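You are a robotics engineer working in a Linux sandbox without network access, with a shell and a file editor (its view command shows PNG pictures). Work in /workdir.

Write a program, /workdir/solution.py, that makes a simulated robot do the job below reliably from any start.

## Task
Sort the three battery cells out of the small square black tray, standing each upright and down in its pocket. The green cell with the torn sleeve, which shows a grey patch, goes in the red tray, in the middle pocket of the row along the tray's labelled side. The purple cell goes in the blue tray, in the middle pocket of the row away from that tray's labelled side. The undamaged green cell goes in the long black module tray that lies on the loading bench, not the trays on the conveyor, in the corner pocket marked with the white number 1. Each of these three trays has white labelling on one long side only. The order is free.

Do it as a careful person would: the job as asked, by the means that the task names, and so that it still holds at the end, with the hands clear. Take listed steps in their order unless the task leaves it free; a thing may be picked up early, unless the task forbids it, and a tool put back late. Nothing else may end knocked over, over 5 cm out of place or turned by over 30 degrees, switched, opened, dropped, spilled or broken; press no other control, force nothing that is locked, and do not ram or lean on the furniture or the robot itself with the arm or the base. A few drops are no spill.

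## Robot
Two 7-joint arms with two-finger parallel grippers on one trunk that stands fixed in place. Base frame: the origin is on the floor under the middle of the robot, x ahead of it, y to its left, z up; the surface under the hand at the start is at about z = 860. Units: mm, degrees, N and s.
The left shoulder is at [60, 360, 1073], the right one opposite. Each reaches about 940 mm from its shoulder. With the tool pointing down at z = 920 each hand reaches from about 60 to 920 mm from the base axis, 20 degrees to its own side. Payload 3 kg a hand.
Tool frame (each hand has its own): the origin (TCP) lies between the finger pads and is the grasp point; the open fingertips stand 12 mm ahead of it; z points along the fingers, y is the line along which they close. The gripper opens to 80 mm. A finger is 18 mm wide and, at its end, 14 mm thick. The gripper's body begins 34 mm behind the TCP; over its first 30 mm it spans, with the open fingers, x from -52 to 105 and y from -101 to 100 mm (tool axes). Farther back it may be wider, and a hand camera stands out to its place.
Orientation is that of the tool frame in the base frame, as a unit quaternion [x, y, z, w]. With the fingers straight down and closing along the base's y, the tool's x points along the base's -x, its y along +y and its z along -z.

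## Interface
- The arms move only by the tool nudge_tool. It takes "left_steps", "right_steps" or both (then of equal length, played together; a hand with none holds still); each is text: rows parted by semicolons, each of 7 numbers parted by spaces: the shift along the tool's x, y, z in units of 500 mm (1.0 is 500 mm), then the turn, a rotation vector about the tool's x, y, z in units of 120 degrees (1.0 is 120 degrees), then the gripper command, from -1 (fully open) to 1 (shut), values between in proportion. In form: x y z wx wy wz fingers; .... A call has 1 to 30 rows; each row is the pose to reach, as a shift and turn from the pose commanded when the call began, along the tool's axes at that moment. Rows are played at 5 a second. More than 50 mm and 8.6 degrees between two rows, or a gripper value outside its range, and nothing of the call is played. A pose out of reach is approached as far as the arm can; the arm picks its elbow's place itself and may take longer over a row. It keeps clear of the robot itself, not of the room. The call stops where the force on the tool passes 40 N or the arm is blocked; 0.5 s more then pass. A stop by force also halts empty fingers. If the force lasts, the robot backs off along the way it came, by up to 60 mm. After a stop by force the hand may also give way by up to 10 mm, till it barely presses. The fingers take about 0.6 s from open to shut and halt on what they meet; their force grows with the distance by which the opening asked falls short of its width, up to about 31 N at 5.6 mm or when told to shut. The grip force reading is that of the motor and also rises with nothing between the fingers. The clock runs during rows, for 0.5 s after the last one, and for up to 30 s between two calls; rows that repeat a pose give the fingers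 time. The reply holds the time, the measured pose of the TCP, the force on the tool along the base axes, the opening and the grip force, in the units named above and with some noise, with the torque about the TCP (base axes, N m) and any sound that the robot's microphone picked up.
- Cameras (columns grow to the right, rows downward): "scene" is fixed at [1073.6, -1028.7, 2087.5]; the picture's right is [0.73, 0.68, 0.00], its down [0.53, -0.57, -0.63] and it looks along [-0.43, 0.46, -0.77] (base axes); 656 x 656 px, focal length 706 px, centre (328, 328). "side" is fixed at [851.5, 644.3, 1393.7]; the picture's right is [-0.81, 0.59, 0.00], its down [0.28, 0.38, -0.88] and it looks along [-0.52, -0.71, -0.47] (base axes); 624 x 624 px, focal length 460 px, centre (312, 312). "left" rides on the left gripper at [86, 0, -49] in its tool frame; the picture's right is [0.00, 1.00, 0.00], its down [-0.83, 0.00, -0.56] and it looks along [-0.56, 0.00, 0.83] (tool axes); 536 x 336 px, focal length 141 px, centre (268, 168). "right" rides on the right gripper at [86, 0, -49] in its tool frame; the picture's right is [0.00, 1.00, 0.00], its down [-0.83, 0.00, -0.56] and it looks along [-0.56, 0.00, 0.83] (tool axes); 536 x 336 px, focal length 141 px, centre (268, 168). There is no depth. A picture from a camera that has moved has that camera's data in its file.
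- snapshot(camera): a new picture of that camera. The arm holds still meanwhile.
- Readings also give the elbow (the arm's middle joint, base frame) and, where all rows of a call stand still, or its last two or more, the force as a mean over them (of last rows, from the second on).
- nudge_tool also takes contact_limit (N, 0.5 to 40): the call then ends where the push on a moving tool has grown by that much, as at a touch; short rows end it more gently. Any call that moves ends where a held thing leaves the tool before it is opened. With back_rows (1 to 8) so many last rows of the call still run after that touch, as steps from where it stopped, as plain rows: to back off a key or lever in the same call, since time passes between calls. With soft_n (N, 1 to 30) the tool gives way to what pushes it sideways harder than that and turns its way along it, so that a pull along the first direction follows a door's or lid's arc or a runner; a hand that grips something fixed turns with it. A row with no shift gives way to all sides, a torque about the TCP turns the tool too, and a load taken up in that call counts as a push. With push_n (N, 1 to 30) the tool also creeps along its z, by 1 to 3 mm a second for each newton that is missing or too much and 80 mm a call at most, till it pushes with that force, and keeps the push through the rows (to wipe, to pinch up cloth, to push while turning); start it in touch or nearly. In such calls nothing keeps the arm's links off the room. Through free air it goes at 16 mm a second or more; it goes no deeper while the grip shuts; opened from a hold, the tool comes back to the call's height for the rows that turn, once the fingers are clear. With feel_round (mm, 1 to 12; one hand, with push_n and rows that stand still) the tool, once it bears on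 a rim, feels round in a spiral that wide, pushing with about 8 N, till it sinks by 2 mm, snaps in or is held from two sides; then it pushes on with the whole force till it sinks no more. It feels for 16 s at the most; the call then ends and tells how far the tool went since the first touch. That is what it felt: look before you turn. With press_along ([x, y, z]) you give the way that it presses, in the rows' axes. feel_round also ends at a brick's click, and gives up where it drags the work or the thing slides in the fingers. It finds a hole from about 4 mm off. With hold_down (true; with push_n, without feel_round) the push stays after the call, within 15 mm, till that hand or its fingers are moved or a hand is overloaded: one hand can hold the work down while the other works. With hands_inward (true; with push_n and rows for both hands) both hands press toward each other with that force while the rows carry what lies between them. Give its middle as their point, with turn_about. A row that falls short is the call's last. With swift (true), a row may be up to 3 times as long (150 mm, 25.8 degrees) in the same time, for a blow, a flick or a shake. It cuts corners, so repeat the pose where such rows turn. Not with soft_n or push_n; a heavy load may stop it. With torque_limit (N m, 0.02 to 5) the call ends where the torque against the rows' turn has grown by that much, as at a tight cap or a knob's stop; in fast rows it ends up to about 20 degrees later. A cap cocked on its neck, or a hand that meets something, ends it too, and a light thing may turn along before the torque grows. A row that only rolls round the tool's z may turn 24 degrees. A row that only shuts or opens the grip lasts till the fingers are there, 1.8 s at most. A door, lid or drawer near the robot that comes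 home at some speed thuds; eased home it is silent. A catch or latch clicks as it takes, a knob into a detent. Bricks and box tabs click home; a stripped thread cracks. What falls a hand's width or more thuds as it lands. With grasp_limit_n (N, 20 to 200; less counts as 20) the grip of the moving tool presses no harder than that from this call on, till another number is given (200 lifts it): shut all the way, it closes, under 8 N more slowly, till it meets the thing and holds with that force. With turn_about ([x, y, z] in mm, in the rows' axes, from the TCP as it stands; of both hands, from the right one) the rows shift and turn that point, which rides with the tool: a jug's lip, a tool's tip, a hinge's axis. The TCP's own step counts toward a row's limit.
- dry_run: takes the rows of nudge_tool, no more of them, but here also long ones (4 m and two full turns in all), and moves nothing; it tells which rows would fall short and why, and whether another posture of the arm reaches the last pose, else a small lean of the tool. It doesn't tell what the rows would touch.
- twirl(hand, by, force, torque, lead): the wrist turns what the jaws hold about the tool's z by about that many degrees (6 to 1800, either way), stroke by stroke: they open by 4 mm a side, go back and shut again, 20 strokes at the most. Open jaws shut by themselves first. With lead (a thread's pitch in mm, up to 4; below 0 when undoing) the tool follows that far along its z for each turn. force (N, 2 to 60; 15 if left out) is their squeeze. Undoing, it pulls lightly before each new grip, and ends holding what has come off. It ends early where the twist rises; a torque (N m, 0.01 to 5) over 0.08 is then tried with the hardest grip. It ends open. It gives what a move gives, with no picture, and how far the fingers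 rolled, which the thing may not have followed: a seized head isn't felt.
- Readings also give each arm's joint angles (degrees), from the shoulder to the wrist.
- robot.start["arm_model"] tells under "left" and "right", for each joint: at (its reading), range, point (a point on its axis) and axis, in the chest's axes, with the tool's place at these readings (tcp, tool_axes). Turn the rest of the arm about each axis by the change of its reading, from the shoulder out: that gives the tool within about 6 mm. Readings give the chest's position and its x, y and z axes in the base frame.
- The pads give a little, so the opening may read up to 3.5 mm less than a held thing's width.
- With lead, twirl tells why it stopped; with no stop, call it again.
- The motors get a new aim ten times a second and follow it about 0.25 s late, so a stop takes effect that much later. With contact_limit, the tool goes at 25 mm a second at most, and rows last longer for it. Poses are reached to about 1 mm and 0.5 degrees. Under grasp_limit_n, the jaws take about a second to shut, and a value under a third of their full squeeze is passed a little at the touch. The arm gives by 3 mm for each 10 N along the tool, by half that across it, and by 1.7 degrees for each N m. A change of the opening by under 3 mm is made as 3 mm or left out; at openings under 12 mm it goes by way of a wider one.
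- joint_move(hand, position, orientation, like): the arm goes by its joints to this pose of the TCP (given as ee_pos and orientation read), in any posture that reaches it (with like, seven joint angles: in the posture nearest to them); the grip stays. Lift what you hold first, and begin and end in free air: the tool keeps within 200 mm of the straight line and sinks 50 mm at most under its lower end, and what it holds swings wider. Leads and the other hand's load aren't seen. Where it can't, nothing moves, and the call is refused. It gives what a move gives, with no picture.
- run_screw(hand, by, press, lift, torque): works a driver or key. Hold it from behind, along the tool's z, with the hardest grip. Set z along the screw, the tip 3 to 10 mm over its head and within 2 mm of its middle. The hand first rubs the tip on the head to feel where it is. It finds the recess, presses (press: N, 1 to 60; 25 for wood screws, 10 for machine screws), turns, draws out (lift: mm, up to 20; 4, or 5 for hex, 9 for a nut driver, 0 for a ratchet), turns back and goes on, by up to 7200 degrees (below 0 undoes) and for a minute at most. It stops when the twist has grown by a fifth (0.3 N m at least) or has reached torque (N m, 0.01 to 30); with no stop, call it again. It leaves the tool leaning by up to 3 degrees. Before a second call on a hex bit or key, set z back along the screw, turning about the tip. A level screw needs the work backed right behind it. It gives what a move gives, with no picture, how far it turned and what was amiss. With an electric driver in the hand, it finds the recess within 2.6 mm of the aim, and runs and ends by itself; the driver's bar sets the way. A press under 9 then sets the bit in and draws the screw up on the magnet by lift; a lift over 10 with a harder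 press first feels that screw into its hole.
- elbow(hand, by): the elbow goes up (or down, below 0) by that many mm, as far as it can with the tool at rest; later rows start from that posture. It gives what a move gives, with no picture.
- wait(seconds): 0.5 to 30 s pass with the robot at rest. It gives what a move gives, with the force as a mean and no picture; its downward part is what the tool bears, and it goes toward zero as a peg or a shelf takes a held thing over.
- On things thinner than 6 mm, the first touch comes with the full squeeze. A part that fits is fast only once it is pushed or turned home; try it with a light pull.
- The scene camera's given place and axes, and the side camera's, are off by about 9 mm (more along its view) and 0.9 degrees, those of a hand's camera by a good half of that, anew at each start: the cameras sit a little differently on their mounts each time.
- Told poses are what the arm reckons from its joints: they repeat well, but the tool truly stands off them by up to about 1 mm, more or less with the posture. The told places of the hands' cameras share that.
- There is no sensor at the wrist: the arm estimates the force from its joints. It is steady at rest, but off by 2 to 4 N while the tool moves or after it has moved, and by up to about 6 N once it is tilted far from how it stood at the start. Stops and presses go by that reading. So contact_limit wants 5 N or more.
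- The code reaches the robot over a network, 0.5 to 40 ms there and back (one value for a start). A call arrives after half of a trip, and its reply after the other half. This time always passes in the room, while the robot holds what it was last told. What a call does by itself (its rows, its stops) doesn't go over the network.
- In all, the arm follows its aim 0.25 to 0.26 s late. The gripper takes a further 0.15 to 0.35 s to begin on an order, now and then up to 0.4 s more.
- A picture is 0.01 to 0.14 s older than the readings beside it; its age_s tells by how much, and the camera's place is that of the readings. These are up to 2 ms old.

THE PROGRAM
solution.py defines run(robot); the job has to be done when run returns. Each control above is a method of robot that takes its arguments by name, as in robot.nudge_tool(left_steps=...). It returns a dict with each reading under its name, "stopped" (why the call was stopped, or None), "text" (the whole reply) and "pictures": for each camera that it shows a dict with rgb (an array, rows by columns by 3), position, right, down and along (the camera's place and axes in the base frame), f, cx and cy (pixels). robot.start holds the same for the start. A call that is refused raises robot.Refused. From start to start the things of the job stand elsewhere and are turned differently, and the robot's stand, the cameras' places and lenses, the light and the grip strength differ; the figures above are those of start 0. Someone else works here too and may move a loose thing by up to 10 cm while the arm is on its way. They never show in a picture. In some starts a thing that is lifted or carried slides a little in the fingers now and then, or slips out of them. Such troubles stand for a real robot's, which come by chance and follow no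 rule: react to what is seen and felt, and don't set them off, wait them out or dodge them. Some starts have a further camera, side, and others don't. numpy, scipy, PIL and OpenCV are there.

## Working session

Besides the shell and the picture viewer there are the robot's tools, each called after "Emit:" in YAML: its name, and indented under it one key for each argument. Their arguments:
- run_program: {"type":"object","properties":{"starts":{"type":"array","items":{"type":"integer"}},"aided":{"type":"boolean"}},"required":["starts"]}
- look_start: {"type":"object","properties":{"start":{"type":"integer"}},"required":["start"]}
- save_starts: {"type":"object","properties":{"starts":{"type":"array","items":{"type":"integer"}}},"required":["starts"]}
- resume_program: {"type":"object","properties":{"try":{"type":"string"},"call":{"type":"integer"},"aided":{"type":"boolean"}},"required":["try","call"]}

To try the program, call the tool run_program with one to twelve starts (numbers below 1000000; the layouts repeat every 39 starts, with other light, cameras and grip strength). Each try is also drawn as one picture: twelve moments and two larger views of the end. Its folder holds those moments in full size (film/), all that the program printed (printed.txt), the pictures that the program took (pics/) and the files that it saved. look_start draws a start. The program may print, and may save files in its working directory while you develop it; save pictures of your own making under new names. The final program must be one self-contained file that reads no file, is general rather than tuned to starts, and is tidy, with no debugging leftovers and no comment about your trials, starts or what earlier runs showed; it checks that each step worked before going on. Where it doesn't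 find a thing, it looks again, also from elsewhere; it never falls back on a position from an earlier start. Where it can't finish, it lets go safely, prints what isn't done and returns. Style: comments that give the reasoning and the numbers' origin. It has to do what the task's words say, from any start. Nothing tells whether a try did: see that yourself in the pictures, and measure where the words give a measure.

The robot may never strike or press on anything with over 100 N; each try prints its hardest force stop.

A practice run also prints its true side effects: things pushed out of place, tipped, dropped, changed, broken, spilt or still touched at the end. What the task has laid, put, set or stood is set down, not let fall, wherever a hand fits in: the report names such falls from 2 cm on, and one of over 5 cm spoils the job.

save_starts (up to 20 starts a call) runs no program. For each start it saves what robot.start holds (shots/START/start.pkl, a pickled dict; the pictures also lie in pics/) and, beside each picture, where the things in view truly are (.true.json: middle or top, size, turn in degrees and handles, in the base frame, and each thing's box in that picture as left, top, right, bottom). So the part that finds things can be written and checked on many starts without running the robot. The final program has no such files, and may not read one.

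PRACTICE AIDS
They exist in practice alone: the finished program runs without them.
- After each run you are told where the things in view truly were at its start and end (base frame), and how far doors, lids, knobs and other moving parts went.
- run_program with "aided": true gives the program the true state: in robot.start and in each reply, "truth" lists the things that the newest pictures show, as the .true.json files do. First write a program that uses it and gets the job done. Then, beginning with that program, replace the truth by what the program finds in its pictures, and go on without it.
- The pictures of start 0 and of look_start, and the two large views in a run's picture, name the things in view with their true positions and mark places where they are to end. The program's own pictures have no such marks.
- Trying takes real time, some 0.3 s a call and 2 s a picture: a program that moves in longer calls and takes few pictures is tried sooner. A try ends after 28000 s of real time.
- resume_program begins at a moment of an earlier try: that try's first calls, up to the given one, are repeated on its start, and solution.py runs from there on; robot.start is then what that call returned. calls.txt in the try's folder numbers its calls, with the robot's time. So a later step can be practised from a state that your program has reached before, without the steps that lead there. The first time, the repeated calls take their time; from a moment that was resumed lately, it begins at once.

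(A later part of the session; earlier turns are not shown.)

```bash
cd /workdir && wc -l src/*.py && cat src/a_head.py src/b_view.py src/c_tray.py
```

```text
   53 src/a_head.py
   85 src/b_view.py
  189 src/c_tray.py
  217 src/d_cell.py
  161 src/e_arm.py
  186 src/f_scene.py
  434 src/g_job.py
 1325 total
"""Sort three battery cells from the square black tray into their pockets.

Lengths are in mm, angles in degrees, places in the robot's base frame.
"""
from contextlib import suppress
from dataclasses import dataclass, field, replace

import cv2
import numpy as np
from scipy import ndimage
from scipy.optimize import least_squares
from scipy.spatial.transform import Rotation

BENCH = 860.0                        # height of the bench, from the robot's description
UP = np.array([0.0, 0.0, 1.0])
CELL_RADIUS, CELL_LENGTH = 9.15, 65.0  # a sleeved cell of the 18650 size


class Trouble(Exception):
    """A step has not worked; the text says which."""


class Lost(Trouble):
    """A cell is gone, so that trying again is of no use."""


def unit(vector):
    return vector / np.linalg.norm(vector, axis=-1, keepdims=True)


def wrapped(angle, period=360.0):
    return (angle + period / 2) % period - period / 2


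def heading(vector):
    return np.degrees(np.arctan2(vector[1], vector[0]))


def turned(points, yaw):
    """Points of the plane, turned about the origin."""
    c, s = np.cos(np.radians(yaw)), np.sin(np.radians(yaw))
    return np.asarray(points, float) @ np.array([[c, s], [-s, c]])


def at_height(points, z):
    points = np.asarray(points, float)[..., :2]
    return np.concatenate([points, np.full(points.shape[:-1] + (1,), z)], axis=-1)


def lattice(*axes):
    return np.stack(np.meshgrid(*axes, indexing="ij"), axis=-1).astype(float)


# ---------------------------------------------------------------- pictures

class View:
    """A picture of a hand camera, with the pose that it was taken from.

    Colours are divided by the bench's, so the bench reads about (1, 1, 1)
    whatever the light and the camera's colour cast.
    """

    def __init__(self, picture, white, mount):
        self.rgb = picture["rgb"].astype(np.float32) / np.float32(white)
        self.focal = picture["f"]
        self.middle = np.array([picture["cx"], picture["cy"]]) - 0.5
        self.told_origin = np.array(picture["position"], float)
        told_axes = np.array([picture[key] for key in ("right", "down", "along")]).T
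        self.told_axes = Rotation.from_matrix(told_axes).as_matrix()
        self.grey = self.rgb.mean(axis=2)
        self.seen = np.ones(self.grey.shape, np.uint8)
        self.sleeves = self.sleeve_mask("green") | self.sleeve_mask("purple")
        self.set_mount(mount)

    def set_mount(self, mount):
        """Apply the camera's mounting error: a shift and a turn along its own axes."""
        self.mount = np.array(mount)
        self.origin = self.told_origin + self.told_axes @ mount[:3]
        self.axes = self.told_axes @ Rotation.from_rotvec(mount[3:], degrees=True).as_matrix()

    def project(self, points):
        local = (points - self.origin) @ self.axes
        return self.middle + self.focal * local[..., :2] / np.maximum(local[..., 2:], 1.0)

    def rays(self, pixels):
        return unit(at_height((pixels - self.middle) / self.focal, 1.0) @ self.axes.T)

    def on_plane(self, pixels, z):
        rays = self.rays(pixels)
        return self.origin + rays * (z - self.origin[2]) / np.minimum(rays[..., 2:], -1e-3)

    def ground(self):
        """For each pixel, where its ray meets the bench's plane."""
        return self.on_plane(lattice(*map(np.arange, self.seen.shape))[..., ::-1], BENCH)

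    def steepness(self, points):
        """Sine of the angle at which the camera looks down on the points."""
        return unit(self.origin - points)[..., 2]

    def outline(self, points, grow=0):
        """Mask of the convex body with these corners, widened by some pixels."""
        hull = cv2.convexHull(np.round(self.project(points.reshape(-1, 3))).astype(np.int32))
        mask = cv2.fillConvexPoly(np.zeros_like(self.seen), hull, 1)
        return cv2.dilate(mask, np.ones((2 * grow + 1,) * 2, np.uint8)) > 0

    def sample(self, image, points, hidden=None):
        """Values of an image at a 2-D array of places; NaN where the camera does not see them."""
        pixels = self.project(points).astype(np.float32)
        seen = self.seen if hidden is None else self.seen & ~hidden
        values = cv2.remap(image, pixels, None, cv2.INTER_LINEAR, borderMode=cv2.BORDER_REPLICATE)
        values[cv2.remap(seen, pixels, None, cv2.INTER_NEAREST) == 0] = np.nan
        return values

    def strength(self, colour):
        """How much each pixel shows of a colour: about 1 on the thing, 0 or less on the bench.

        The divisors are the things' colours as measured against the bench.
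        """
        red, green, blue = cv2.split(self.rgb)
        if colour == "red":
            return (red - np.maximum(green, blue)) / 0.5
        if colour == "blue":        # the second term keeps purple out
            return (blue - red - 2 * np.maximum(red - green, 0)) / 0.3
        if colour == "green":       # the bench is 15 % bluer than white; the last term keeps teal out
            return (green - 1.15 * blue - 4 * np.maximum(blue - red, 0)) / 0.5
        if colour == "purple":
            return np.minimum(2 * (red - green), blue - green) / 0.35
        brightest, dullest = self.rgb.max(axis=2), self.rgb.min(axis=2)
        return (0.8 - brightest - (brightest - dullest)) / 0.5      # black: dark and without hue

    def sleeve_core(self, colour):
        """Pixels that surely show a sleeve. Yellow is left out here alone, since a red tray tints green that way."""
        return ndimage.binary_opening((self.strength(colour) > 0.35) & (self.rgb.argmax(axis=2) > 0))

    def sleeve_mask(self, colour):
        """Where cells of a colour show, with their blurred edges."""
        return ndimage.binary_fill_holes(ndimage.binary_dilation(self.sleeve_core(colour), iterations=2))


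# ------------------------------------------------------------------- trays

STEEP = 0.55        # sine of 33 degrees; seen flatter than that, pockets blur into each other


@dataclass(eq=False)
class Tray:
    """A tray in its own frame: y runs along it and +x is its labelled side."""
    name: str
    colour: str
    size: tuple                 # over the ribs
    top: float                  # height of its top face
    floor: float                # height of its pockets' floors
    pockets: np.ndarray
    rim: tuple                  # radius and height of the edge that shows round a pocket
    centre: np.ndarray = None
    yaw: float = 0.0

    def place(self, points, z):
        return at_height(self.centre + turned(points, self.yaw), z)

    def local(self, places):
        return turned(np.asarray(places)[..., :2] - self.centre, -self.yaw)

    def covers(self, places, margin=0.0):
        return np.all(np.abs(self.local(places)) < np.array(self.size) / 2 + margin, axis=-1)


# The trays' measures were taken from rectified pictures of them.
def coloured_tray(colour):
    pockets = lattice([-18, 18], [-36, 0, 36]).reshape(-1, 2)
    return Tray(f"{colour} tray", colour, (86, 122), BENCH + 26, BENCH + 4, pockets, (11.0, BENCH + 26))


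def black_tray(name, columns):
    """Columns of eight pockets, 24.7 apart; every other one is set off by half the pitch of 20.6."""
    pockets = np.array([[20.6 * (row - 3.75 + column % 2 / 2), 24.7 * (column - (columns - 1) / 2)]
                        for column in range(columns) for row in range(8)])
    return Tray(name, "black", (188, 24.7 * columns + 36), BENCH + 20, BENCH + 6, pockets, (9.3, BENCH + 18.7))


def footprint(views, tray, places, others, flattest=0.0):
    """Evidence from -1 to 1 that the tray, not one of the others, covers the places; 0 if unseen.

    A side wall also has the colour, but only under the tray does it show both
    at the height of the top and at that of the bench.
    """
    total, weights = np.zeros(places.shape[:2]), np.full(places.shape[:2], 1e-9)
    for view in views:
        image = np.clip(4 * view.strength(tray.colour) - 2, -1, 1)
        value = np.minimum(*(view.sample(image, at_height(places, z), view.sleeves) for z in (tray.top, BENCH)))
        # Steep views count most: slanting ones are coarse and show sheen.
        steepness = view.steepness(at_height(places, tray.top))
        weight = (np.isfinite(value) & (steepness > flattest)) * steepness ** 4
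        total += weight * np.nan_to_num(value)
        weights += weight
    evidence = (total / weights).astype(np.float32)
    for other in others:
        evidence[other.covers(places)] = -1
    return evidence


def match_outline(evidence, places, tray, turn):
    """The tray put where its outline fits the evidence best, and that fit (1 at most).

    Its yaw may change by `turn` either way.
    """
    step = places[1, 0, 0] - places[0, 0, 0]
    half = np.array(tray.size) / 2
    border = 12.0               # the strip round the tray that should not have its colour
    reach = int((np.linalg.norm(half) + 2 * border) / step)
    offsets = step * lattice(*[np.arange(-reach, reach + 1)] * 2)

    def best_at(yaw):
        outside = np.max(np.abs(turned(offsets, -yaw)) - half, axis=-1)
        inner = np.clip(0.5 - outside / step, 0, 1)
        strip = np.clip(0.5 - (outside - border) / step, 0, 1) - inner
        pattern = 0.6 * inner / inner.sum() - 0.4 * strip / strip.sum()
        fits = cv2.filter2D(evidence, -1, pattern.astype(np.float32), borderType=cv2.BORDER_CONSTANT)
        return fits.max(), yaw, np.unravel_index(np.argmax(fits), fits.shape)

    _, yaw, _ = max(map(best_at, tray.yaw + np.arange(-turn, turn + 1, 3.0)))
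    fit, yaw, index = max(map(best_at, yaw + np.arange(-2, 2.1, 0.5)))
    return replace(tray, centre=places[index].copy(), yaw=yaw), fit


def sight_tray(views, tray, others):
    """The tray by its outline; it may have been moved by the 100 mm that the task warns of."""
    span = np.arange(0, np.hypot(*tray.size) / 2 + 120, 2.5)
    places = tray.centre + lattice(*[np.r_[-span[:0:-1], span]] * 2)
    return match_outline(footprint(views, tray, places, others, STEEP), places, tray, 45)[0]


def pocket_marks(view, tray):
    """The pockets that the view shows well: their places on the tray and in the picture."""
    radius, z = tray.rim
    step, search = 0.5, 8.0     # the search stays under half the pitch, clear of the next pocket
    pockets = tray.pockets[view.steepness(tray.place(tray.pockets, z)) > STEEP]
    if not len(pockets):
        return pockets, pockets
    low, high = pockets.min(axis=0) - 24, pockets.max(axis=0) + 24
    places = lattice(np.arange(low[0], high[0], step), np.arange(low[1], high[1], step))
    flat = view.sample(np.log(view.grey + 0.1), tray.place(places, z), view.sleeves)
    slopes = np.nan_to_num(np.gradient(cv2.GaussianBlur(flat, (0, 0), 1.2)))
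    slopes /= np.hypot(*slopes) + 0.1       # evened out, so that a glint does not pull the ring
    offsets = step * lattice(*[np.arange(-28, 29)] * 2)
    distance = np.linalg.norm(offsets, axis=-1)
    ring = np.exp(-0.5 * ((distance - radius) / 0.6) ** 2)
    ring /= ring.sum()
    response = sum(cv2.filter2D(slopes[k], -1, ring * offsets[..., k] / radius) for k in (0, 1))
    covered = cv2.filter2D(np.isnan(flat).astype(np.float32), -1, ring)
    found, span = [], int(search / step)
    for pocket in pockets:
        i, j = np.round((pocket - low) / step).astype(int) - span
        window = response[i:i + 2 * span + 1, j:j + 2 * span + 1]
        a, b = np.unravel_index(np.argmax(window), window.shape)
        if 0 < a < 2 * span and 0 < b < 2 * span and window[a, b] > 0.15 and covered[i + a, j + b] < 0.1:
            peak = [i + a + vertex(window[a - 1:a + 2, b]), j + b + vertex(window[a, b - 1:b + 2])]
            found.append([pocket, view.project(tray.place(low + step * np.array(peak), z))])
    found = np.reshape(found, (-1, 2, 2))
    return found[:, 0], found[:, 1]


def vertex(values):
    """Where the parabola through three values peaks, counted from the middle one."""
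    return 0.5 * (values[0] - values[2]) / np.minimum(values[0] - 2 * values[1] + values[2], -1e-9)


def fit_tray(views, guesses, calibrate=False):
    """Fit a tray to its pockets, from a guess for each view; None if they do not bear it out.

    To calibrate, the camera's mounting is fitted too and left in the views,
    which must then have been taken with the hand turned differently.
    """
    marks = [(view, guess, *pocket_marks(view, guess)) for view, guess in zip(views, guesses)]
    marks = [mark for mark in marks if len(mark[2]) >= 2]
    if len(marks) < (len(views) if calibrate else 1):
        note("fit_tray: few marks", guesses[0].name)  #DEV
        return None
    rough = marks[0][1]

    def posed(values):
        return replace(rough, centre=rough.centre + values[:2], yaw=rough.yaw + values[2])

    def misses(values):
        if calibrate:
            for view in views:
                view.set_mount(values[3:])
        return np.concatenate([posed(values).local(view.on_plane(pixels, rough.rim[1])) - pockets
                               for view, _, pockets, pixels in marks])

    # Weak priors; the description gives a hand camera some 5 mm and 0.5 degrees of error.
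    spread = np.array([30, 30, 10, 4, 4, 4, 0.2, 0.2, 0.2])[:9 if calibrate else 3]
    values = least_squares(lambda v: np.r_[misses(v).ravel() / 0.4, v / spread], 0 * spread, loss="soft_l1").x
    miss = np.percentile(np.linalg.norm(misses(values), axis=1), 70)
    note("fit_tray", rough.name, round(miss, 2), [len(m[2]) for m in marks], values)  #DEV
    return posed(values) if miss < 1.2 else None


def long_side(tray, side):
    """Points on the band that carries the labelling if this side (+1 or -1) has it, and the way it faces.

    The black trays have numbers along the top's edge, the others stickers on the wall.
    """
    if tray.colour == "black":
        band = lattice(side * np.arange(81, 88.0), np.arange(*tray.pockets[[0, -1], 1] + [-8, 8]))
        return tray.place(band, tray.top), UP
    line = np.c_[np.full(100, side * tray.size[0] / 2), np.arange(-50, 50)]
    band = np.array([tray.place(line, z) for z in np.arange(BENCH + 6, tray.top - 4)])
    return band, at_height(turned([side, 0], tray.yaw), 0.0)


def label_vote(view, tray, side):
    """1 if the view shows white labelling on this long side, -1 if it shows it plain, else 0."""
    band, facing = long_side(tray, side)
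    sight = view.origin - band
    distance = np.linalg.norm(sight, axis=-1)
    sharpness = view.focal * (sight @ facing) / distance ** 2       # pixels to the mm
    colours = view.sample(view.rgb, band, view.sleeves)[sharpness > (0.4 if tray.colour == "black" else 0.27)]
    colours = colours[np.isfinite(colours[:, 0])]
    if len(colours) < 80 * len(band):       # any 80 mm of a labelled side have some white
        return 0
    white = np.mean(colours.min(axis=1) > np.maximum(0.72 * colours.max(axis=1), 0.4))
    if tray.colour == "black":
        white = 4 * np.mean(colours.min(axis=1) > np.median(colours) + 0.25)    # thin strokes, on a top with sheen
    note("label", tray.name, side, round(white, 3), len(colours) // len(band))  #DEV
    return 1 if white > 0.12 else -1 if white < 0.04 else 0
```

```bash
cd /workdir && cat src/d_cell.py src/e_arm.py
```

```text
# ------------------------------------------------------------------- cells

CIRCLE = np.array([[np.cos(a), np.sin(a)] for a in np.radians(np.arange(0, 360, 10))])


@dataclass(eq=False)
class Cell:
    """A cell; its axis points to the plain metal end, which is up in the square tray."""
    colour: str
    centre: np.ndarray
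    axis: np.ndarray = field(default_factory=UP.copy)

    @property
    def foot(self):
        return self.centre - self.axis * CELL_LENGTH / 2

    @property
    def head(self):
        return self.centre + self.axis * CELL_LENGTH / 2

    @property
    def tilt(self):
        return np.degrees(np.arccos(np.clip(self.axis[2], -1, 1)))

    @property
    def across(self):
        """Two unit vectors square to the axis and to each other."""
        first = unit(np.cross(self.axis, np.eye(3)[np.argmin(np.abs(self.axis))]))
        return np.array([first, np.cross(self.axis, first)])

    def rims(self, sunk_to=None):
        """Points round both ends; of a cell in a pocket, round the part that stands out."""
        points = np.array([self.foot, self.head])[:, None] + CELL_RADIUS * CIRCLE @ self.across
        if sunk_to is not None and abs(self.axis[2]) > 0.8:
            points += np.maximum(sunk_to - points[..., 2:], 0) * self.axis / self.axis[2]
        return points.reshape(-1, 3)

    def skin(self):
        return np.linspace(*self.rims().reshape(2, -1, 3)[:, ::2], 14).reshape(-1, 3)

    def nudged(self, change):
        """The cell shifted by change[:3] and with its axis tipped by change[3:] degrees."""
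        return replace(self, centre=self.centre + change[:3], axis=unit(self.axis + np.radians(change[3:]) @ self.across))


def cube(centre, half):
    return centre + half * lattice(*[[-1, 1]] * 3)


def sleeve_hull(view, colour, area, hidden=False):
    """The hull of the sleeve patches that reach into an area of the picture, or None."""
    labels, _ = ndimage.label(view.sleeve_core(colour) & ~np.asarray(hidden))
    core = np.isin(labels, labels[area & (labels > 0)])
    if core.sum() < 15:
        return None
    strength = np.where(hidden, 0, cv2.GaussianBlur(np.maximum(view.strength(colour), 0), (0, 0), 0.7))
    inside = strength > np.maximum(0.5 * ndimage.maximum_filter(strength, 5), 0.2)     # an edge is where it has halved
    whole = ndimage.binary_dilation(core & inside, iterations=12, mask=inside)
    return cv2.convexHull(cv2.findNonZero(whole.astype(np.uint8)))[:, 0].astype(float)


def hull_misses(view, hull, cell, sunk_to=None):
    """By how many pixels the cell's silhouette passes the hull, in each of 36 directions.

    The hull may lack the end that faces the camera, which can glare white;
    in a pocket, it may lack all under the top 10 mm, where a torn sleeve is grey.
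    """
    sight = view.origin - cell.centre
    ahead = sight @ cell.axis
    sight -= ahead * cell.axis
    # Beside the end that shows, the side runs out in two horns that are too thin to be seen.
    near = CELL_LENGTH / 2 - min(0.7 * CELL_RADIUS * abs(ahead) / np.linalg.norm(sight), 18)
    far = -CELL_LENGTH / 2 if sunk_to is None else min(near, CELL_LENGTH / 2 - 10)
    round_it = CELL_RADIUS * CIRCLE @ cell.across
    facing = cell.centre + round_it[round_it @ sight > 0]
    sure = np.concatenate([facing + np.sign(ahead) * along * cell.axis for along in (near, far)])
    least, most, shown = ((pixels @ CIRCLE.T).max(axis=0)
                          for pixels in (view.project(sure), view.project(cell.rims(sunk_to)), hull))
    return np.clip(shown + 0.3, least, most) - shown - 0.3      # the hull joins pixel centres


def fit_resting_cell(views, hulls, rough):
    """The cell, standing or lying near a rough one, whose silhouettes match the hulls; and the miss in pixels."""
    best = (np.inf, None)
    for axis in [UP, *at_height(CIRCLE[:18:4], 0.0)]:
        guess = replace(rough, axis=axis)
        fit = least_squares(lambda change, start=guess: np.concatenate([
            hull_misses(view, hull, start.nudged(change)) for view, hull in zip(views, hulls)]),
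            np.zeros(5), loss="soft_l1", max_nfev=25, ftol=1e-3)
        if np.abs(fit.fun).mean() < best[0]:
            best = (np.abs(fit.fun).mean(), guess.nudged(fit.x))
    return best[1], best[0]


def stood_cell(views, hulls, rough, surface):
    """The same for a cell that is known to stand, which leaves only its place to fit."""
    def cell(place):
        return Cell(rough.colour, at_height(place, surface + CELL_LENGTH / 2))

    return cell(least_squares(lambda place: np.concatenate([
        hull_misses(view, hull, cell(place)) for view, hull in zip(views, hulls)]), rough.centre[:2], loss="soft_l1").x)


def side_edges(view, cell):
    """The bounds of the cell's side as the camera sees it: points, and the picture's outward direction at each.

    The ends are rounded, which draws their edges in by about 0.3.
    """
    sight = view.origin - cell.centre
    sight -= (sight @ cell.axis) * cell.axis
    frame = np.array([unit(sight), np.cross(cell.axis, unit(sight))])
    graze = np.arccos(CELL_RADIUS / np.linalg.norm(sight))
    half = CELL_LENGTH / 2 - 0.3
    arc, run = np.linspace(-0.9, 0.9, 9), np.linspace(-half + 4, half - 4, 14)
    points, outward = [], []
    for angle, along in ((arc, -half), (arc, half), (graze, run), (-graze, run)):
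        angle, along = np.broadcast_arrays(angle, along)
        points.append(cell.centre + along[:, None] * cell.axis + CELL_RADIUS * np.c_[np.cos(angle), np.sin(angle)] @ frame)
        line = view.project(points[-1])
        normal = turned(unit(np.gradient(line, axis=0)), 90)
        outward.append(normal * np.sign(np.sum(normal * (line - view.project(cell.centre)))))
    return np.concatenate(points), np.concatenate(outward)


def fit_held_cell(view, expected, grip_point, surface):
    """The cell between the fingers as the hand's camera shows it, or None if it is not there.

    One view tells depth poorly, so the fit also uses that a sliding or
    swivelling cell still passes between the pads where it was gripped.
    """
    hull = sleeve_hull(view, expected.colour, view.outline(cube(grip_point, 12)))
    if hull is None:
        return None
    sunk_to = surface if expected.foot[2] < surface else None

    def strain(cell):
        stray = [np.cross(one.centre - grip_point, one.axis) for one in (cell, expected)]
        return np.r_[(stray[0] - stray[1]) / 0.3, np.degrees(cell.axis - expected.axis) / 2]

    cell = expected.nudged(least_squares(
        lambda change: np.r_[hull_misses(view, hull, expected.nudged(change), sunk_to) / 4,
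                             strain(expected.nudged(change))],
        np.zeros(5), loss="soft_l1", f_scale=0.3, ftol=1e-3).x)
    strength = np.clip(view.strength(cell.colour), 0, 2)
    for reach in (9, 3, 2):
        points, outward = side_edges(view, cell)
        pixels = view.project(points)
        steps = np.arange(-reach - 1, reach + 1.01, 0.1)
        probes = (pixels[:, None] + steps[:, None] * outward[:, None]).astype(np.float32)
        profile = cv2.remap(strength, probes, None, cv2.INTER_CUBIC)
        fall = profile[:, :-20] - profile[:, 20:]
        edges = pixels + steps[10 + fall.argmax(axis=1), None] * outward
        sharp = (fall.max(axis=1) > 0.12) & (points[:, 2] > surface + 2)

        def misses(change, start=cell):
            return np.sum((view.project(side_edges(view, start.nudged(change))[0]) - edges) * outward, axis=1)[sharp]

        fit = least_squares(lambda change, start=cell: np.r_[np.arctan(misses(change)), strain(start.nudged(change))],
                            np.zeros(5), ftol=1e-4)
        miss = np.median(np.abs(misses(fit.x))) if sharp.mean() > 0.35 else np.inf
        cell = cell.nudged(fit.x)
    note('held fit', round(miss, 2), round(sharp.mean(), 2))  #DEV
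    return cell if miss < 1.2 else None


def cell_in(tray, pocket, colour):
    return Cell(colour, tray.place(pocket, tray.floor + CELL_LENGTH / 2))


def head_offset(views, cell):
    """By how much a standing cell's head is higher than thought: where its rim is the sharpest edge in all views."""
    rises = np.arange(-10.0, 25.0)
    heads = cell.head + rises[:, None, None] * UP
    steps = [np.subtract(*(view.sample(view.rgb, heads + at_height((CELL_RADIUS + side) * CIRCLE, 0.0))
                           for side in (-1.3, 1.3))) for view in views]
    return rises[np.argmax(np.nansum(np.sqrt(np.linalg.norm(steps, axis=-1)), axis=(0, 2)))]


def standing_cells(views, tray, colour):
    """The cells of a colour in the tray: one by one, the silhouette that is best filled with that colour."""
    masks = np.array([view.sleeve_mask(colour) for view in views])
    cells = [cell_in(tray, pocket, colour) for pocket in tray.pockets]
    shapes = [np.array([view.outline(cell.rims(tray.top)) & (view.seen > 0) for view in views]) for cell in cells]
    found = []
    while True:
        filled = [masks[shape].sum() / (shape.sum() + 30) for shape in shapes]
        note("standing", colour, np.sort(filled)[-3:])  #DEV
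        if max(filled) < 0.5:       # the torn sleeve still fills two thirds
            return found
        found.append(cells[np.argmax(filled)])
        masks &= ~shapes[np.argmax(filled)]


def bare_sectors(views, cell):
    """For each 10 degrees round a standing cell, the share of its middle part without sleeve; NaN if unseen."""
    normals = at_height(CIRCLE, 0.0)
    points = cell.centre + np.linspace(-10, 20, 16)[:, None, None] * UP + CELL_RADIUS * normals
    shares, sharpest = np.full(len(CIRCLE), np.nan), np.full(len(CIRCLE), 0.2)
    for view in views:
        sight = view.origin - cell.centre
        sharpness = view.focal * (normals @ sight) / (sight @ sight)        # pixels to the mm
        share = np.clip(2 - view.sample(view.strength(cell.colour), points) / 0.2, 0, 1).mean(axis=0)
        better = (sharpness > sharpest) & (CIRCLE @ unit(sight[:2]) > 0.7) & np.isfinite(share)
        shares[better], sharpest[better] = share[better], sharpness[better]
    return shares


def ring_contrast(view, cell):
    """How clearly the cell's head shows the white ring round a darker button that belongs at its foot."""
    pale = view.rgb.min(axis=2)
    rings = np.arange(0.5, 6.1, 0.5)[:, None, None] * CIRCLE @ cell.across
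    shifts = lattice(*[np.arange(-3, 3.1, 0.5)] * 2).reshape(-1, 2) @ cell.across
    profiles = [view.sample(pale, cell.head + shift + rings).mean(axis=1) for shift in shifts]
    profile = max(profiles, key=lambda values: values[-3:].sum())      # centred on the pale end
    note("ring", profile)  #DEV
    return 1 - profile[3:8].min() / profile[-3:].max()


# -------------------------------------------------------------------- arms

FULLY_OPEN = 80.0
CAMERA = np.array([86.0, 0.0, -49.0])       # in the tool's frame


@dataclass(eq=False)
class Pose:
    """A pose of the tool with its fingers closing along a level line.

    At yaw 0 the camera is on the robot's side of the tool; pitch raises the camera's side.
    """
    position: np.ndarray
    yaw: float
    pitch: float = 0.0

    @property
    def axes(self):
        return Rotation.from_euler("ZY", [self.yaw, 180 + self.pitch], degrees=True).as_matrix()

    def place(self, points):
        return self.position + points @ self.axes.T

    def raised(self, by):
        return replace(self, position=self.position + by * UP)

    def to_base(self, cell):
        return replace(cell, centre=self.place(cell.centre), axis=self.axes @ cell.axis)

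    def to_tool(self, cell):
        return replace(cell, centre=(cell.centre - self.position) @ self.axes, axis=cell.axis @ self.axes)


def finger_boxes(opening):
    """Corners of each finger's tip and of its shank, which spreads toward the gripper's body."""
    tip = [(0, 12), (14, 12), (14, -10), (0, -10)]
    shank = [(8, -10), (16, -10), (32, -40), (8, -40)]
    return [np.array([[x, side * (opening / 2 + y), z] for x in (-9, 0, 9) for y, z in part])
            for side in (-1, 1) for part in (tip, shank)]


# The underside of the gripper's body with the camera, as described, and a generous wrist behind it.
BODY = np.concatenate([lattice(np.linspace(-52, 105, 12), np.linspace(-101, 101, 15), [-34]).reshape(-1, 3),
                       *(at_height(55 * CIRCLE[::2], z) for z in range(-64, -260, -30))])


class Arm:
    """One arm with its gripper and camera."""

    def __init__(self, robot, side):
        self.robot, self.side = robot, side
        model = robot.start["arm_model"][side]
        self.shoulder = np.add(robot.start["chest position"], model["point"][0])
        self.twist_range = np.sort(np.multiply(model["range"][6], np.sign(model["axis"][6][2])))
        self.opening = FULLY_OPEN
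        self.held = None            # the cell between the fingers, in the tool's frame
        self.mount = np.zeros(6)
        self.read(robot.start)
        # The hand starts over the bench, which is the light part of what lies under it.
        picture = robot.start["pictures"][side]
        raw = View(picture, 1.0, self.mount)
        under = raw.rgb[np.all(np.abs(raw.ground() - self.pose.position)[..., :2] < [80, 200], axis=-1)]
        light = under.mean(axis=1)
        self.white = np.median(under[light > 0.7 * np.percentile(light, 90)], axis=0)

    def read(self, reply):
        self.stopped = reply["stopped"]
        self.width = reply[f"{self.side}_grip_width"]
        self.axes = Rotation.from_quat(reply[f"{self.side}_orientation"]).as_matrix()
        self.pose = Pose(np.array(reply[f"{self.side}_ee_pos"], float), heading(self.axes[:, 1]) - 90,
                         np.degrees(np.arctan2(self.axes[2, 0], -self.axes[2, 2])))
        # On a cell the fingers stay 17 mm apart or more, and squeeze with 20 N or more.
        if self.held and (self.width < 14 or reply[f"{self.side}_grip_force"] < 5):
            self.held = None
            raise Trouble("the cell has left the fingers")

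    def bearing(self, place):
        return heading(place[:2] - self.shoulder[:2])

    def distance(self, place):
        return np.linalg.norm(place[..., :2] - self.shoulder[:2], axis=-1)

    def twist(self, pose):
        """About the angle that the last joint needs for the pose."""
        middle = self.twist_range.mean()
        return middle + wrapped(pose.yaw - self.bearing(pose.position) - middle)

    def strain(self, pose):
        """A cost for poses near the arm's limits, which spares dry runs of hopeless ones.

        By the arm's model, the wrist, 210 mm behind the TCP, gets about 800 mm
        from the shoulder; 90 mm less with the tool on its side.
        """
        twist = self.twist(pose)
        lying = max(np.sin(np.radians(pose.pitch)), 0)
        stretch = self.distance(pose.place(np.array([0.0, 0.0, -210.0]))) + 90 * lying - 790
        overturn = max(self.twist_range[0] + 15 - twist, twist - self.twist_range[1] + 15, 0)
        return abs(twist) * (0.1 + 0.3 * lying) + 3 * max(stretch, 0) + 10 * overturn

    def steps(self, route, shift, turn):
        """Poses along a route, with the wrist turning the way that its range allows."""
        stops = [np.r_[pose.position, self.bearing(pose.position) + self.twist(pose), pose.pitch] for pose in route]
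        poses = [route[0]]
        for start, end in zip(stops, stops[1:]):
            count = max(np.linalg.norm((end - start)[:3]) / shift, np.linalg.norm((end - start)[3:]) / turn)
            poses += [Pose(values[:3], *values[3:]) for values in np.linspace(start, end, int(np.ceil(count)) + 1)[1:]]
        return poses

    def rows(self, poses):
        rows = [[*(pose.position - self.pose.position) @ self.axes / 500,
                 *Rotation.from_matrix(self.axes.T @ pose.axes).as_rotvec(degrees=True) / 120,
                 1 - 2 * self.opening / FULLY_OPEN] for pose in poses]
        return {f"{self.side}_steps": "; ".join(" ".join(f"{value:.6f}" for value in row) for row in rows)}

    def still_rows(self, count):
        return {f"{self.side}_steps": "; ".join([f"0 0 0 0 0 0 {1 - 2 * self.opening / FULLY_OPEN:.3f}"] * count)}

    def reaches(self, goal):
        above = goal.raised(30)
        poses = self.steps([self.pose, replace(above, pitch=min(goal.pitch, 20)), above, goal], 150, 40)[1:]
        return "every row is in reach" in self.robot.dry_run(**self.rows(poses))["text"]

    def move(self, *route, speed=200.0, **options):
        """Follow the route; tell whether a contact_limit among the options has ended it early."""
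        poses = self.steps([self.pose, *route], speed / 5, 8.0)[1:]     # 5 rows a second, each within 8.6 degrees
        for first in range(0, len(poses), 22):          # 22 rows stay under half a turn
            self.read(self.robot.nudge_tool(**self.rows(poses[first:first + 22]), **options))
            if self.stopped and "contact_limit" in options:
                return True
            if self.stopped:
                raise Trouble(f"the {self.side} arm was stopped: {self.stopped}")
        if np.linalg.norm(self.pose.position - route[-1].position) > 8:
            raise Trouble(f"the {self.side} arm has fallen short")
        return False

    def touch(self, goal, speed=10.0):
        """Creep to the goal or till something is met. 7 N is just over the force reading's error."""
        return self.move(goal, speed=speed, contact_limit=7)

    def feel_for_pocket(self):
        """Spiral on the rim till the held cell sinks, then press it down lightly."""
        self.read(self.robot.nudge_tool(**self.still_rows(12), push_n=10, feel_round=4,
                                        press_along=(-UP @ self.axes).tolist()))

    def grip(self, opening):
        self.opening = opening
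        self.read(self.robot.nudge_tool(**self.still_rows(2)))

    def look(self):
        """A picture from where the hand has come to rest, with the gripper masked out."""
        self.read(self.robot.wait(seconds=0.5))
        return self.view(self.robot.snapshot(camera=self.side))

    def view(self, reply):
        view = View(reply["pictures"][self.side], self.white, self.mount)
        for box in finger_boxes(self.width):
            view.seen[view.outline(self.pose.place(box), 7)] = 0
        view.seen[int(view.project(self.pose.place(np.array([0.0, 0.0, -24.0])))[1]):] = 0
        return view
```

```bash
cd /workdir && cat src/f_scene.py
```

```text
# --------------------------------------------------------------- the bench

@dataclass(eq=False)
class Job:
    """A cell and the pocket that it goes in."""
    name: str
    tray: Tray
    pocket: np.ndarray
    cell: Cell = None           # where it was last seen
    resting: bool = True        # false while it is carried or lost
    tumbled: bool = False       # which end is which has to be looked at

    @property
    def done(self):
        goal = cell_in(self.tray, self.pocket, self.cell.colour)
        return self.resting and np.linalg.norm(self.cell.head - goal.head) < 3


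class Scene:
    """What is known of the bench: the trays, the cells, and how high other things may stand."""

    STEP = 8.0

    def __init__(self):
        self.square = black_tray("square tray", 6)
        module, red, blue = black_tray("module tray", 20), coloured_tray("red"), coloured_tray("blue")
        self.trays = [module, self.square, red, blue]
        # The module's numbers count up along its y, so number 1 is at the first column's end on the labelled side.
        self.jobs = [Job("torn green cell", red, np.array([18.0, 0.0])),
                     Job("purple cell", blue, np.array([-18.0, 0.0])),
                     Job("undamaged green cell", module, module.pockets[7])]
        self.places = self.grid(self.STEP)
        self.levels = BENCH + np.arange(0, 200, 15.0)
        self.solid = np.ones(self.levels.shape + self.places.shape[:2], bool)
        self.bare = np.zeros(self.places.shape[:2], bool)
        self.clutter = np.full(self.bare.shape, self.levels[-1])

    @staticmethod
    def grid(step):
        """Places over all that the two arms reach."""
        return lattice(np.arange(100, 1000, step), np.arange(-1300, 1300, step))

    def others(self, tray):
        return [other for other in self.trays
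                if other is not tray and other.colour == tray.colour and other.centre is not None]

    def find_trays(self, views):
        """Place the trays from views of the whole bench; tell which are missing.

        The long black tray goes first, as the square one would also fit on its end.
        """
        places = self.grid(4.0)
        for tray in self.trays:
            tray.centre = None
        for tray in self.trays:
            found, fit = match_outline(footprint(views, tray, places, self.others(tray)), places, tray, 90)
            note("find", tray.name, found.centre, found.yaw, round(fit, 2))  #DEV
            if fit > 0.45:      # a whole tray scores 0.6 to 0.9
                tray.centre, tray.yaw = found.centre, found.yaw
        return [tray.name for tray in self.trays if tray.centre is None]

    def locate(self, views, tray, calibrate=False):
        """Measure a tray anew in views from well above it; tell whether that worked."""
        others = self.others(tray)
        if calibrate:       # the views do not agree with each other yet
            guesses = [sight_tray([view], tray, others) for view in views]
        else:
            guesses = [sight_tray(views, tray, others)] * len(views)
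        fitted = fit_tray(views, guesses, calibrate)
        return self.update(tray, fitted and fit_tray(views, [fitted] * len(views), calibrate))

    def refine(self, view, tray, pocket, leeway):
        """Measure a tray from close by, where one pocket looks like the next; so it may not have moved far."""
        fitted = fit_tray([view], [tray])
        near = fitted is not None and np.linalg.norm(fitted.place(pocket, 0) - tray.place(pocket, 0)) < leeway
        return near and self.update(tray, fitted)

    def update(self, tray, fitted):
        if fitted is None:
            return False
        for job in self.jobs:       # cells in a tray go where it goes
            if job.cell and job.resting and tray.covers(job.cell.centre):
                job.cell.centre = fitted.place(tray.local(job.cell.centre), job.cell.centre[2])
        tray.centre, tray.yaw = fitted.centre, fitted.yaw
        return True

    def clear_space(self, view):
        """Strike out the space through which a view sees the bare bench, a tray, or the floor before the bench."""
        rgb = cv2.GaussianBlur(view.rgb, (0, 0), 1.0)
        light = np.log(rgb.mean(axis=2) + 0.05)
        even = (np.hypot(*np.gradient(light)) < 0.014) & (np.abs(light) < 0.5) & (view.seen > 0)
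        even &= np.abs(np.log((rgb[..., 0] + 0.05) / (rgb[..., 2] + 0.05))) < 0.09      # the floor is warmer
        patches, _ = ndimage.label(ndimage.binary_erosion(even, iterations=2))
        ground = view.ground()
        # Machine housings are as grey as the bench, but no tray lies on them.
        counts = np.bincount(patches[self.surface(ground, 60) > BENCH], minlength=1)
        bench = np.isin(patches, 1 + np.flatnonzero(counts[1:] > 30))
        self.bare |= view.sample(bench.astype(np.float32), at_height(self.places, BENCH)) > 0.5
        front = self.places[np.argmax(self.bare.sum(axis=1) > 15), 0, 0]
        clear = ndimage.binary_dilation(bench, iterations=4) | view.sleeves | (ground[..., 0] < front + 20)
        clear |= self.surface(ground, 25) > BENCH       # with the shade round a tray
        image = cv2.medianBlur(clear.astype(np.float32), 5)
        for solid, z in zip(self.solid, self.levels):
            solid &= ~(view.sample(image, at_height(self.places, z)) > 0.5)
        heights = BENCH + 15 * np.cumprod(self.solid, axis=0).sum(axis=0)     # nothing floats
        self.clutter = ndimage.maximum_filter(np.where(self.places[..., 0] < front, BENCH, heights), 3)

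    def surface(self, points, margin=0.0):
        """Height of the tray or bench under the points."""
        return np.max([np.where(tray.covers(points, margin), tray.top, BENCH) for tray in self.trays], axis=0)

    def clash(self, points, spared=None):
        """How far the points reach into things. What is known counts 1000 times what is only suspected."""
        depth = np.clip(self.surface(points, 1.0) - points[:, 2], 0, 10)
        for job in self.jobs:
            if job.cell and job.resting and job is not spared:
                offsets = points - job.cell.centre
                along = np.clip(offsets @ job.cell.axis, -CELL_LENGTH / 2, CELL_LENGTH / 2)
                depth += np.maximum(CELL_RADIUS + 4 - np.linalg.norm(offsets - np.outer(along, job.cell.axis), axis=1), 0)
        index = np.clip(np.round((points[:, :2] - self.places[0, 0]) / self.STEP), 0, np.array(self.bare.shape) - 1)
        return 1000 * depth.sum() + np.clip(self.clutter[tuple(index.astype(int).T)] - points[:, 2], 0, 10).sum()

    def other_cells(self, view, job):
        mask = np.zeros(view.seen.shape, bool)
        for other in self.jobs:
            if other is not job and other.resting and other.cell.colour == job.cell.colour:
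                if (other.cell.centre - view.origin) @ view.axes[:, 2] > 40:
                    mask |= view.outline(other.cell.rims(), 5)
        return mask

    def sightings(self, view, job):
        """Places where the view shows the colour of the job's cell, the nearest to its last place first."""
        mask = view.sleeve_mask(job.cell.colour) & ~self.other_cells(view, job) & (view.seen > 0)
        _, _, stats, middles = cv2.connectedComponentsWithStats(mask.astype(np.uint8))
        places = view.on_plane(middles[1:], BENCH + 25)
        areas = stats[1:, cv2.CC_STAT_AREA] * ((places - view.origin) @ view.axes[:, 2] / view.focal) ** 2
        places = places[(areas > 200) & (view.steepness(places) > 0.4)]     # a cell's end alone has 260 mm2
        return sorted(places, key=lambda place: np.linalg.norm(place - job.cell.centre))

    def measure_cell(self, views, job):
        """Fit the job's cell to the views; tell whether it was there and still."""
        sightings = [self.sightings(view, job) for view in views]
        job.resting = False
        if not all(sightings):
            return False
        job.cell = replace(job.cell, centre=sightings[-1][0])
        hulls = [sleeve_hull(view, job.cell.colour, view.outline(cube(places[0], 45)), self.other_cells(view, job))
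                 for view, places in zip(views, sightings)]
        if all(hull is not None for hull in hulls):
            cell = self.cell_in_pocket(views, hulls, job.cell) or self.loose_cell(views, hulls, job.cell)
            job.cell, job.resting = cell or job.cell, cell is not None
        return job.resting

    def cell_in_pocket(self, views, hulls, rough):
        """The cell standing right down in a pocket near the rough one, if its silhouettes show just that."""
        def mismatch(tray, cell):
            return max(np.abs(hull_misses(view, hull, cell, tray.top)).mean() for view, hull in zip(views, hulls))

        cells = [(tray, cell_in(tray, pocket, rough.colour)) for tray in self.trays
                 for pocket in tray.pockets[np.linalg.norm(tray.pockets - tray.local(rough.centre), axis=1) < 80]]
        best = min(cells, key=lambda pair: mismatch(*pair), default=None)
        note("in pocket", best and (best[1].centre, round(mismatch(*best), 2), head_offset(views, best[1])))  #DEV
        return best[1] if best and mismatch(*best) < 1.8 and abs(head_offset(views, best[1])) < 7 else None

    def loose_cell(self, views, hulls, rough):
        """The cell in any pose. Its distance is what the pictures tell worst, so it is put on what lies under it."""
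        cell, miss = fit_resting_cell(views, hulls, rough)
        points = cell.skin()
        gap = np.min(points[:, 2] - self.surface(points, -3))
        note("cell fit", cell.centre, cell.axis, round(miss, 2), round(gap, 1))  #DEV
        if miss > 1.0 or not -15 < gap < 50:
            return None
        sight = np.mean([view.origin for view in views], axis=0) - cell.centre
        if -4 < gap < 8:        # beyond that it is sunk in a pocket's mouth, or lies on some other thing
            cell.centre = cell.centre - gap * sight / sight[2]
        if abs(cell.axis[2]) > 0.99 and abs(cell.centre[2] - CELL_LENGTH / 2 - self.surface(cell.centre)) < 3:
            return stood_cell(views, hulls, cell, self.surface(cell.centre))
        return replace(cell, axis=cell.axis if cell.axis[2] >= 0 else -cell.axis)

    def free_spots(self):
        """Places on the bare bench, each with the room round it."""
        bare = ndimage.binary_closing(self.bare, iterations=2) & (self.surface(self.places) == BENCH)
        room = self.STEP * ndimage.distance_transform_edt(bare)[::3, ::3]
        return self.places[::3, ::3][room > 20], room[room > 20]
```

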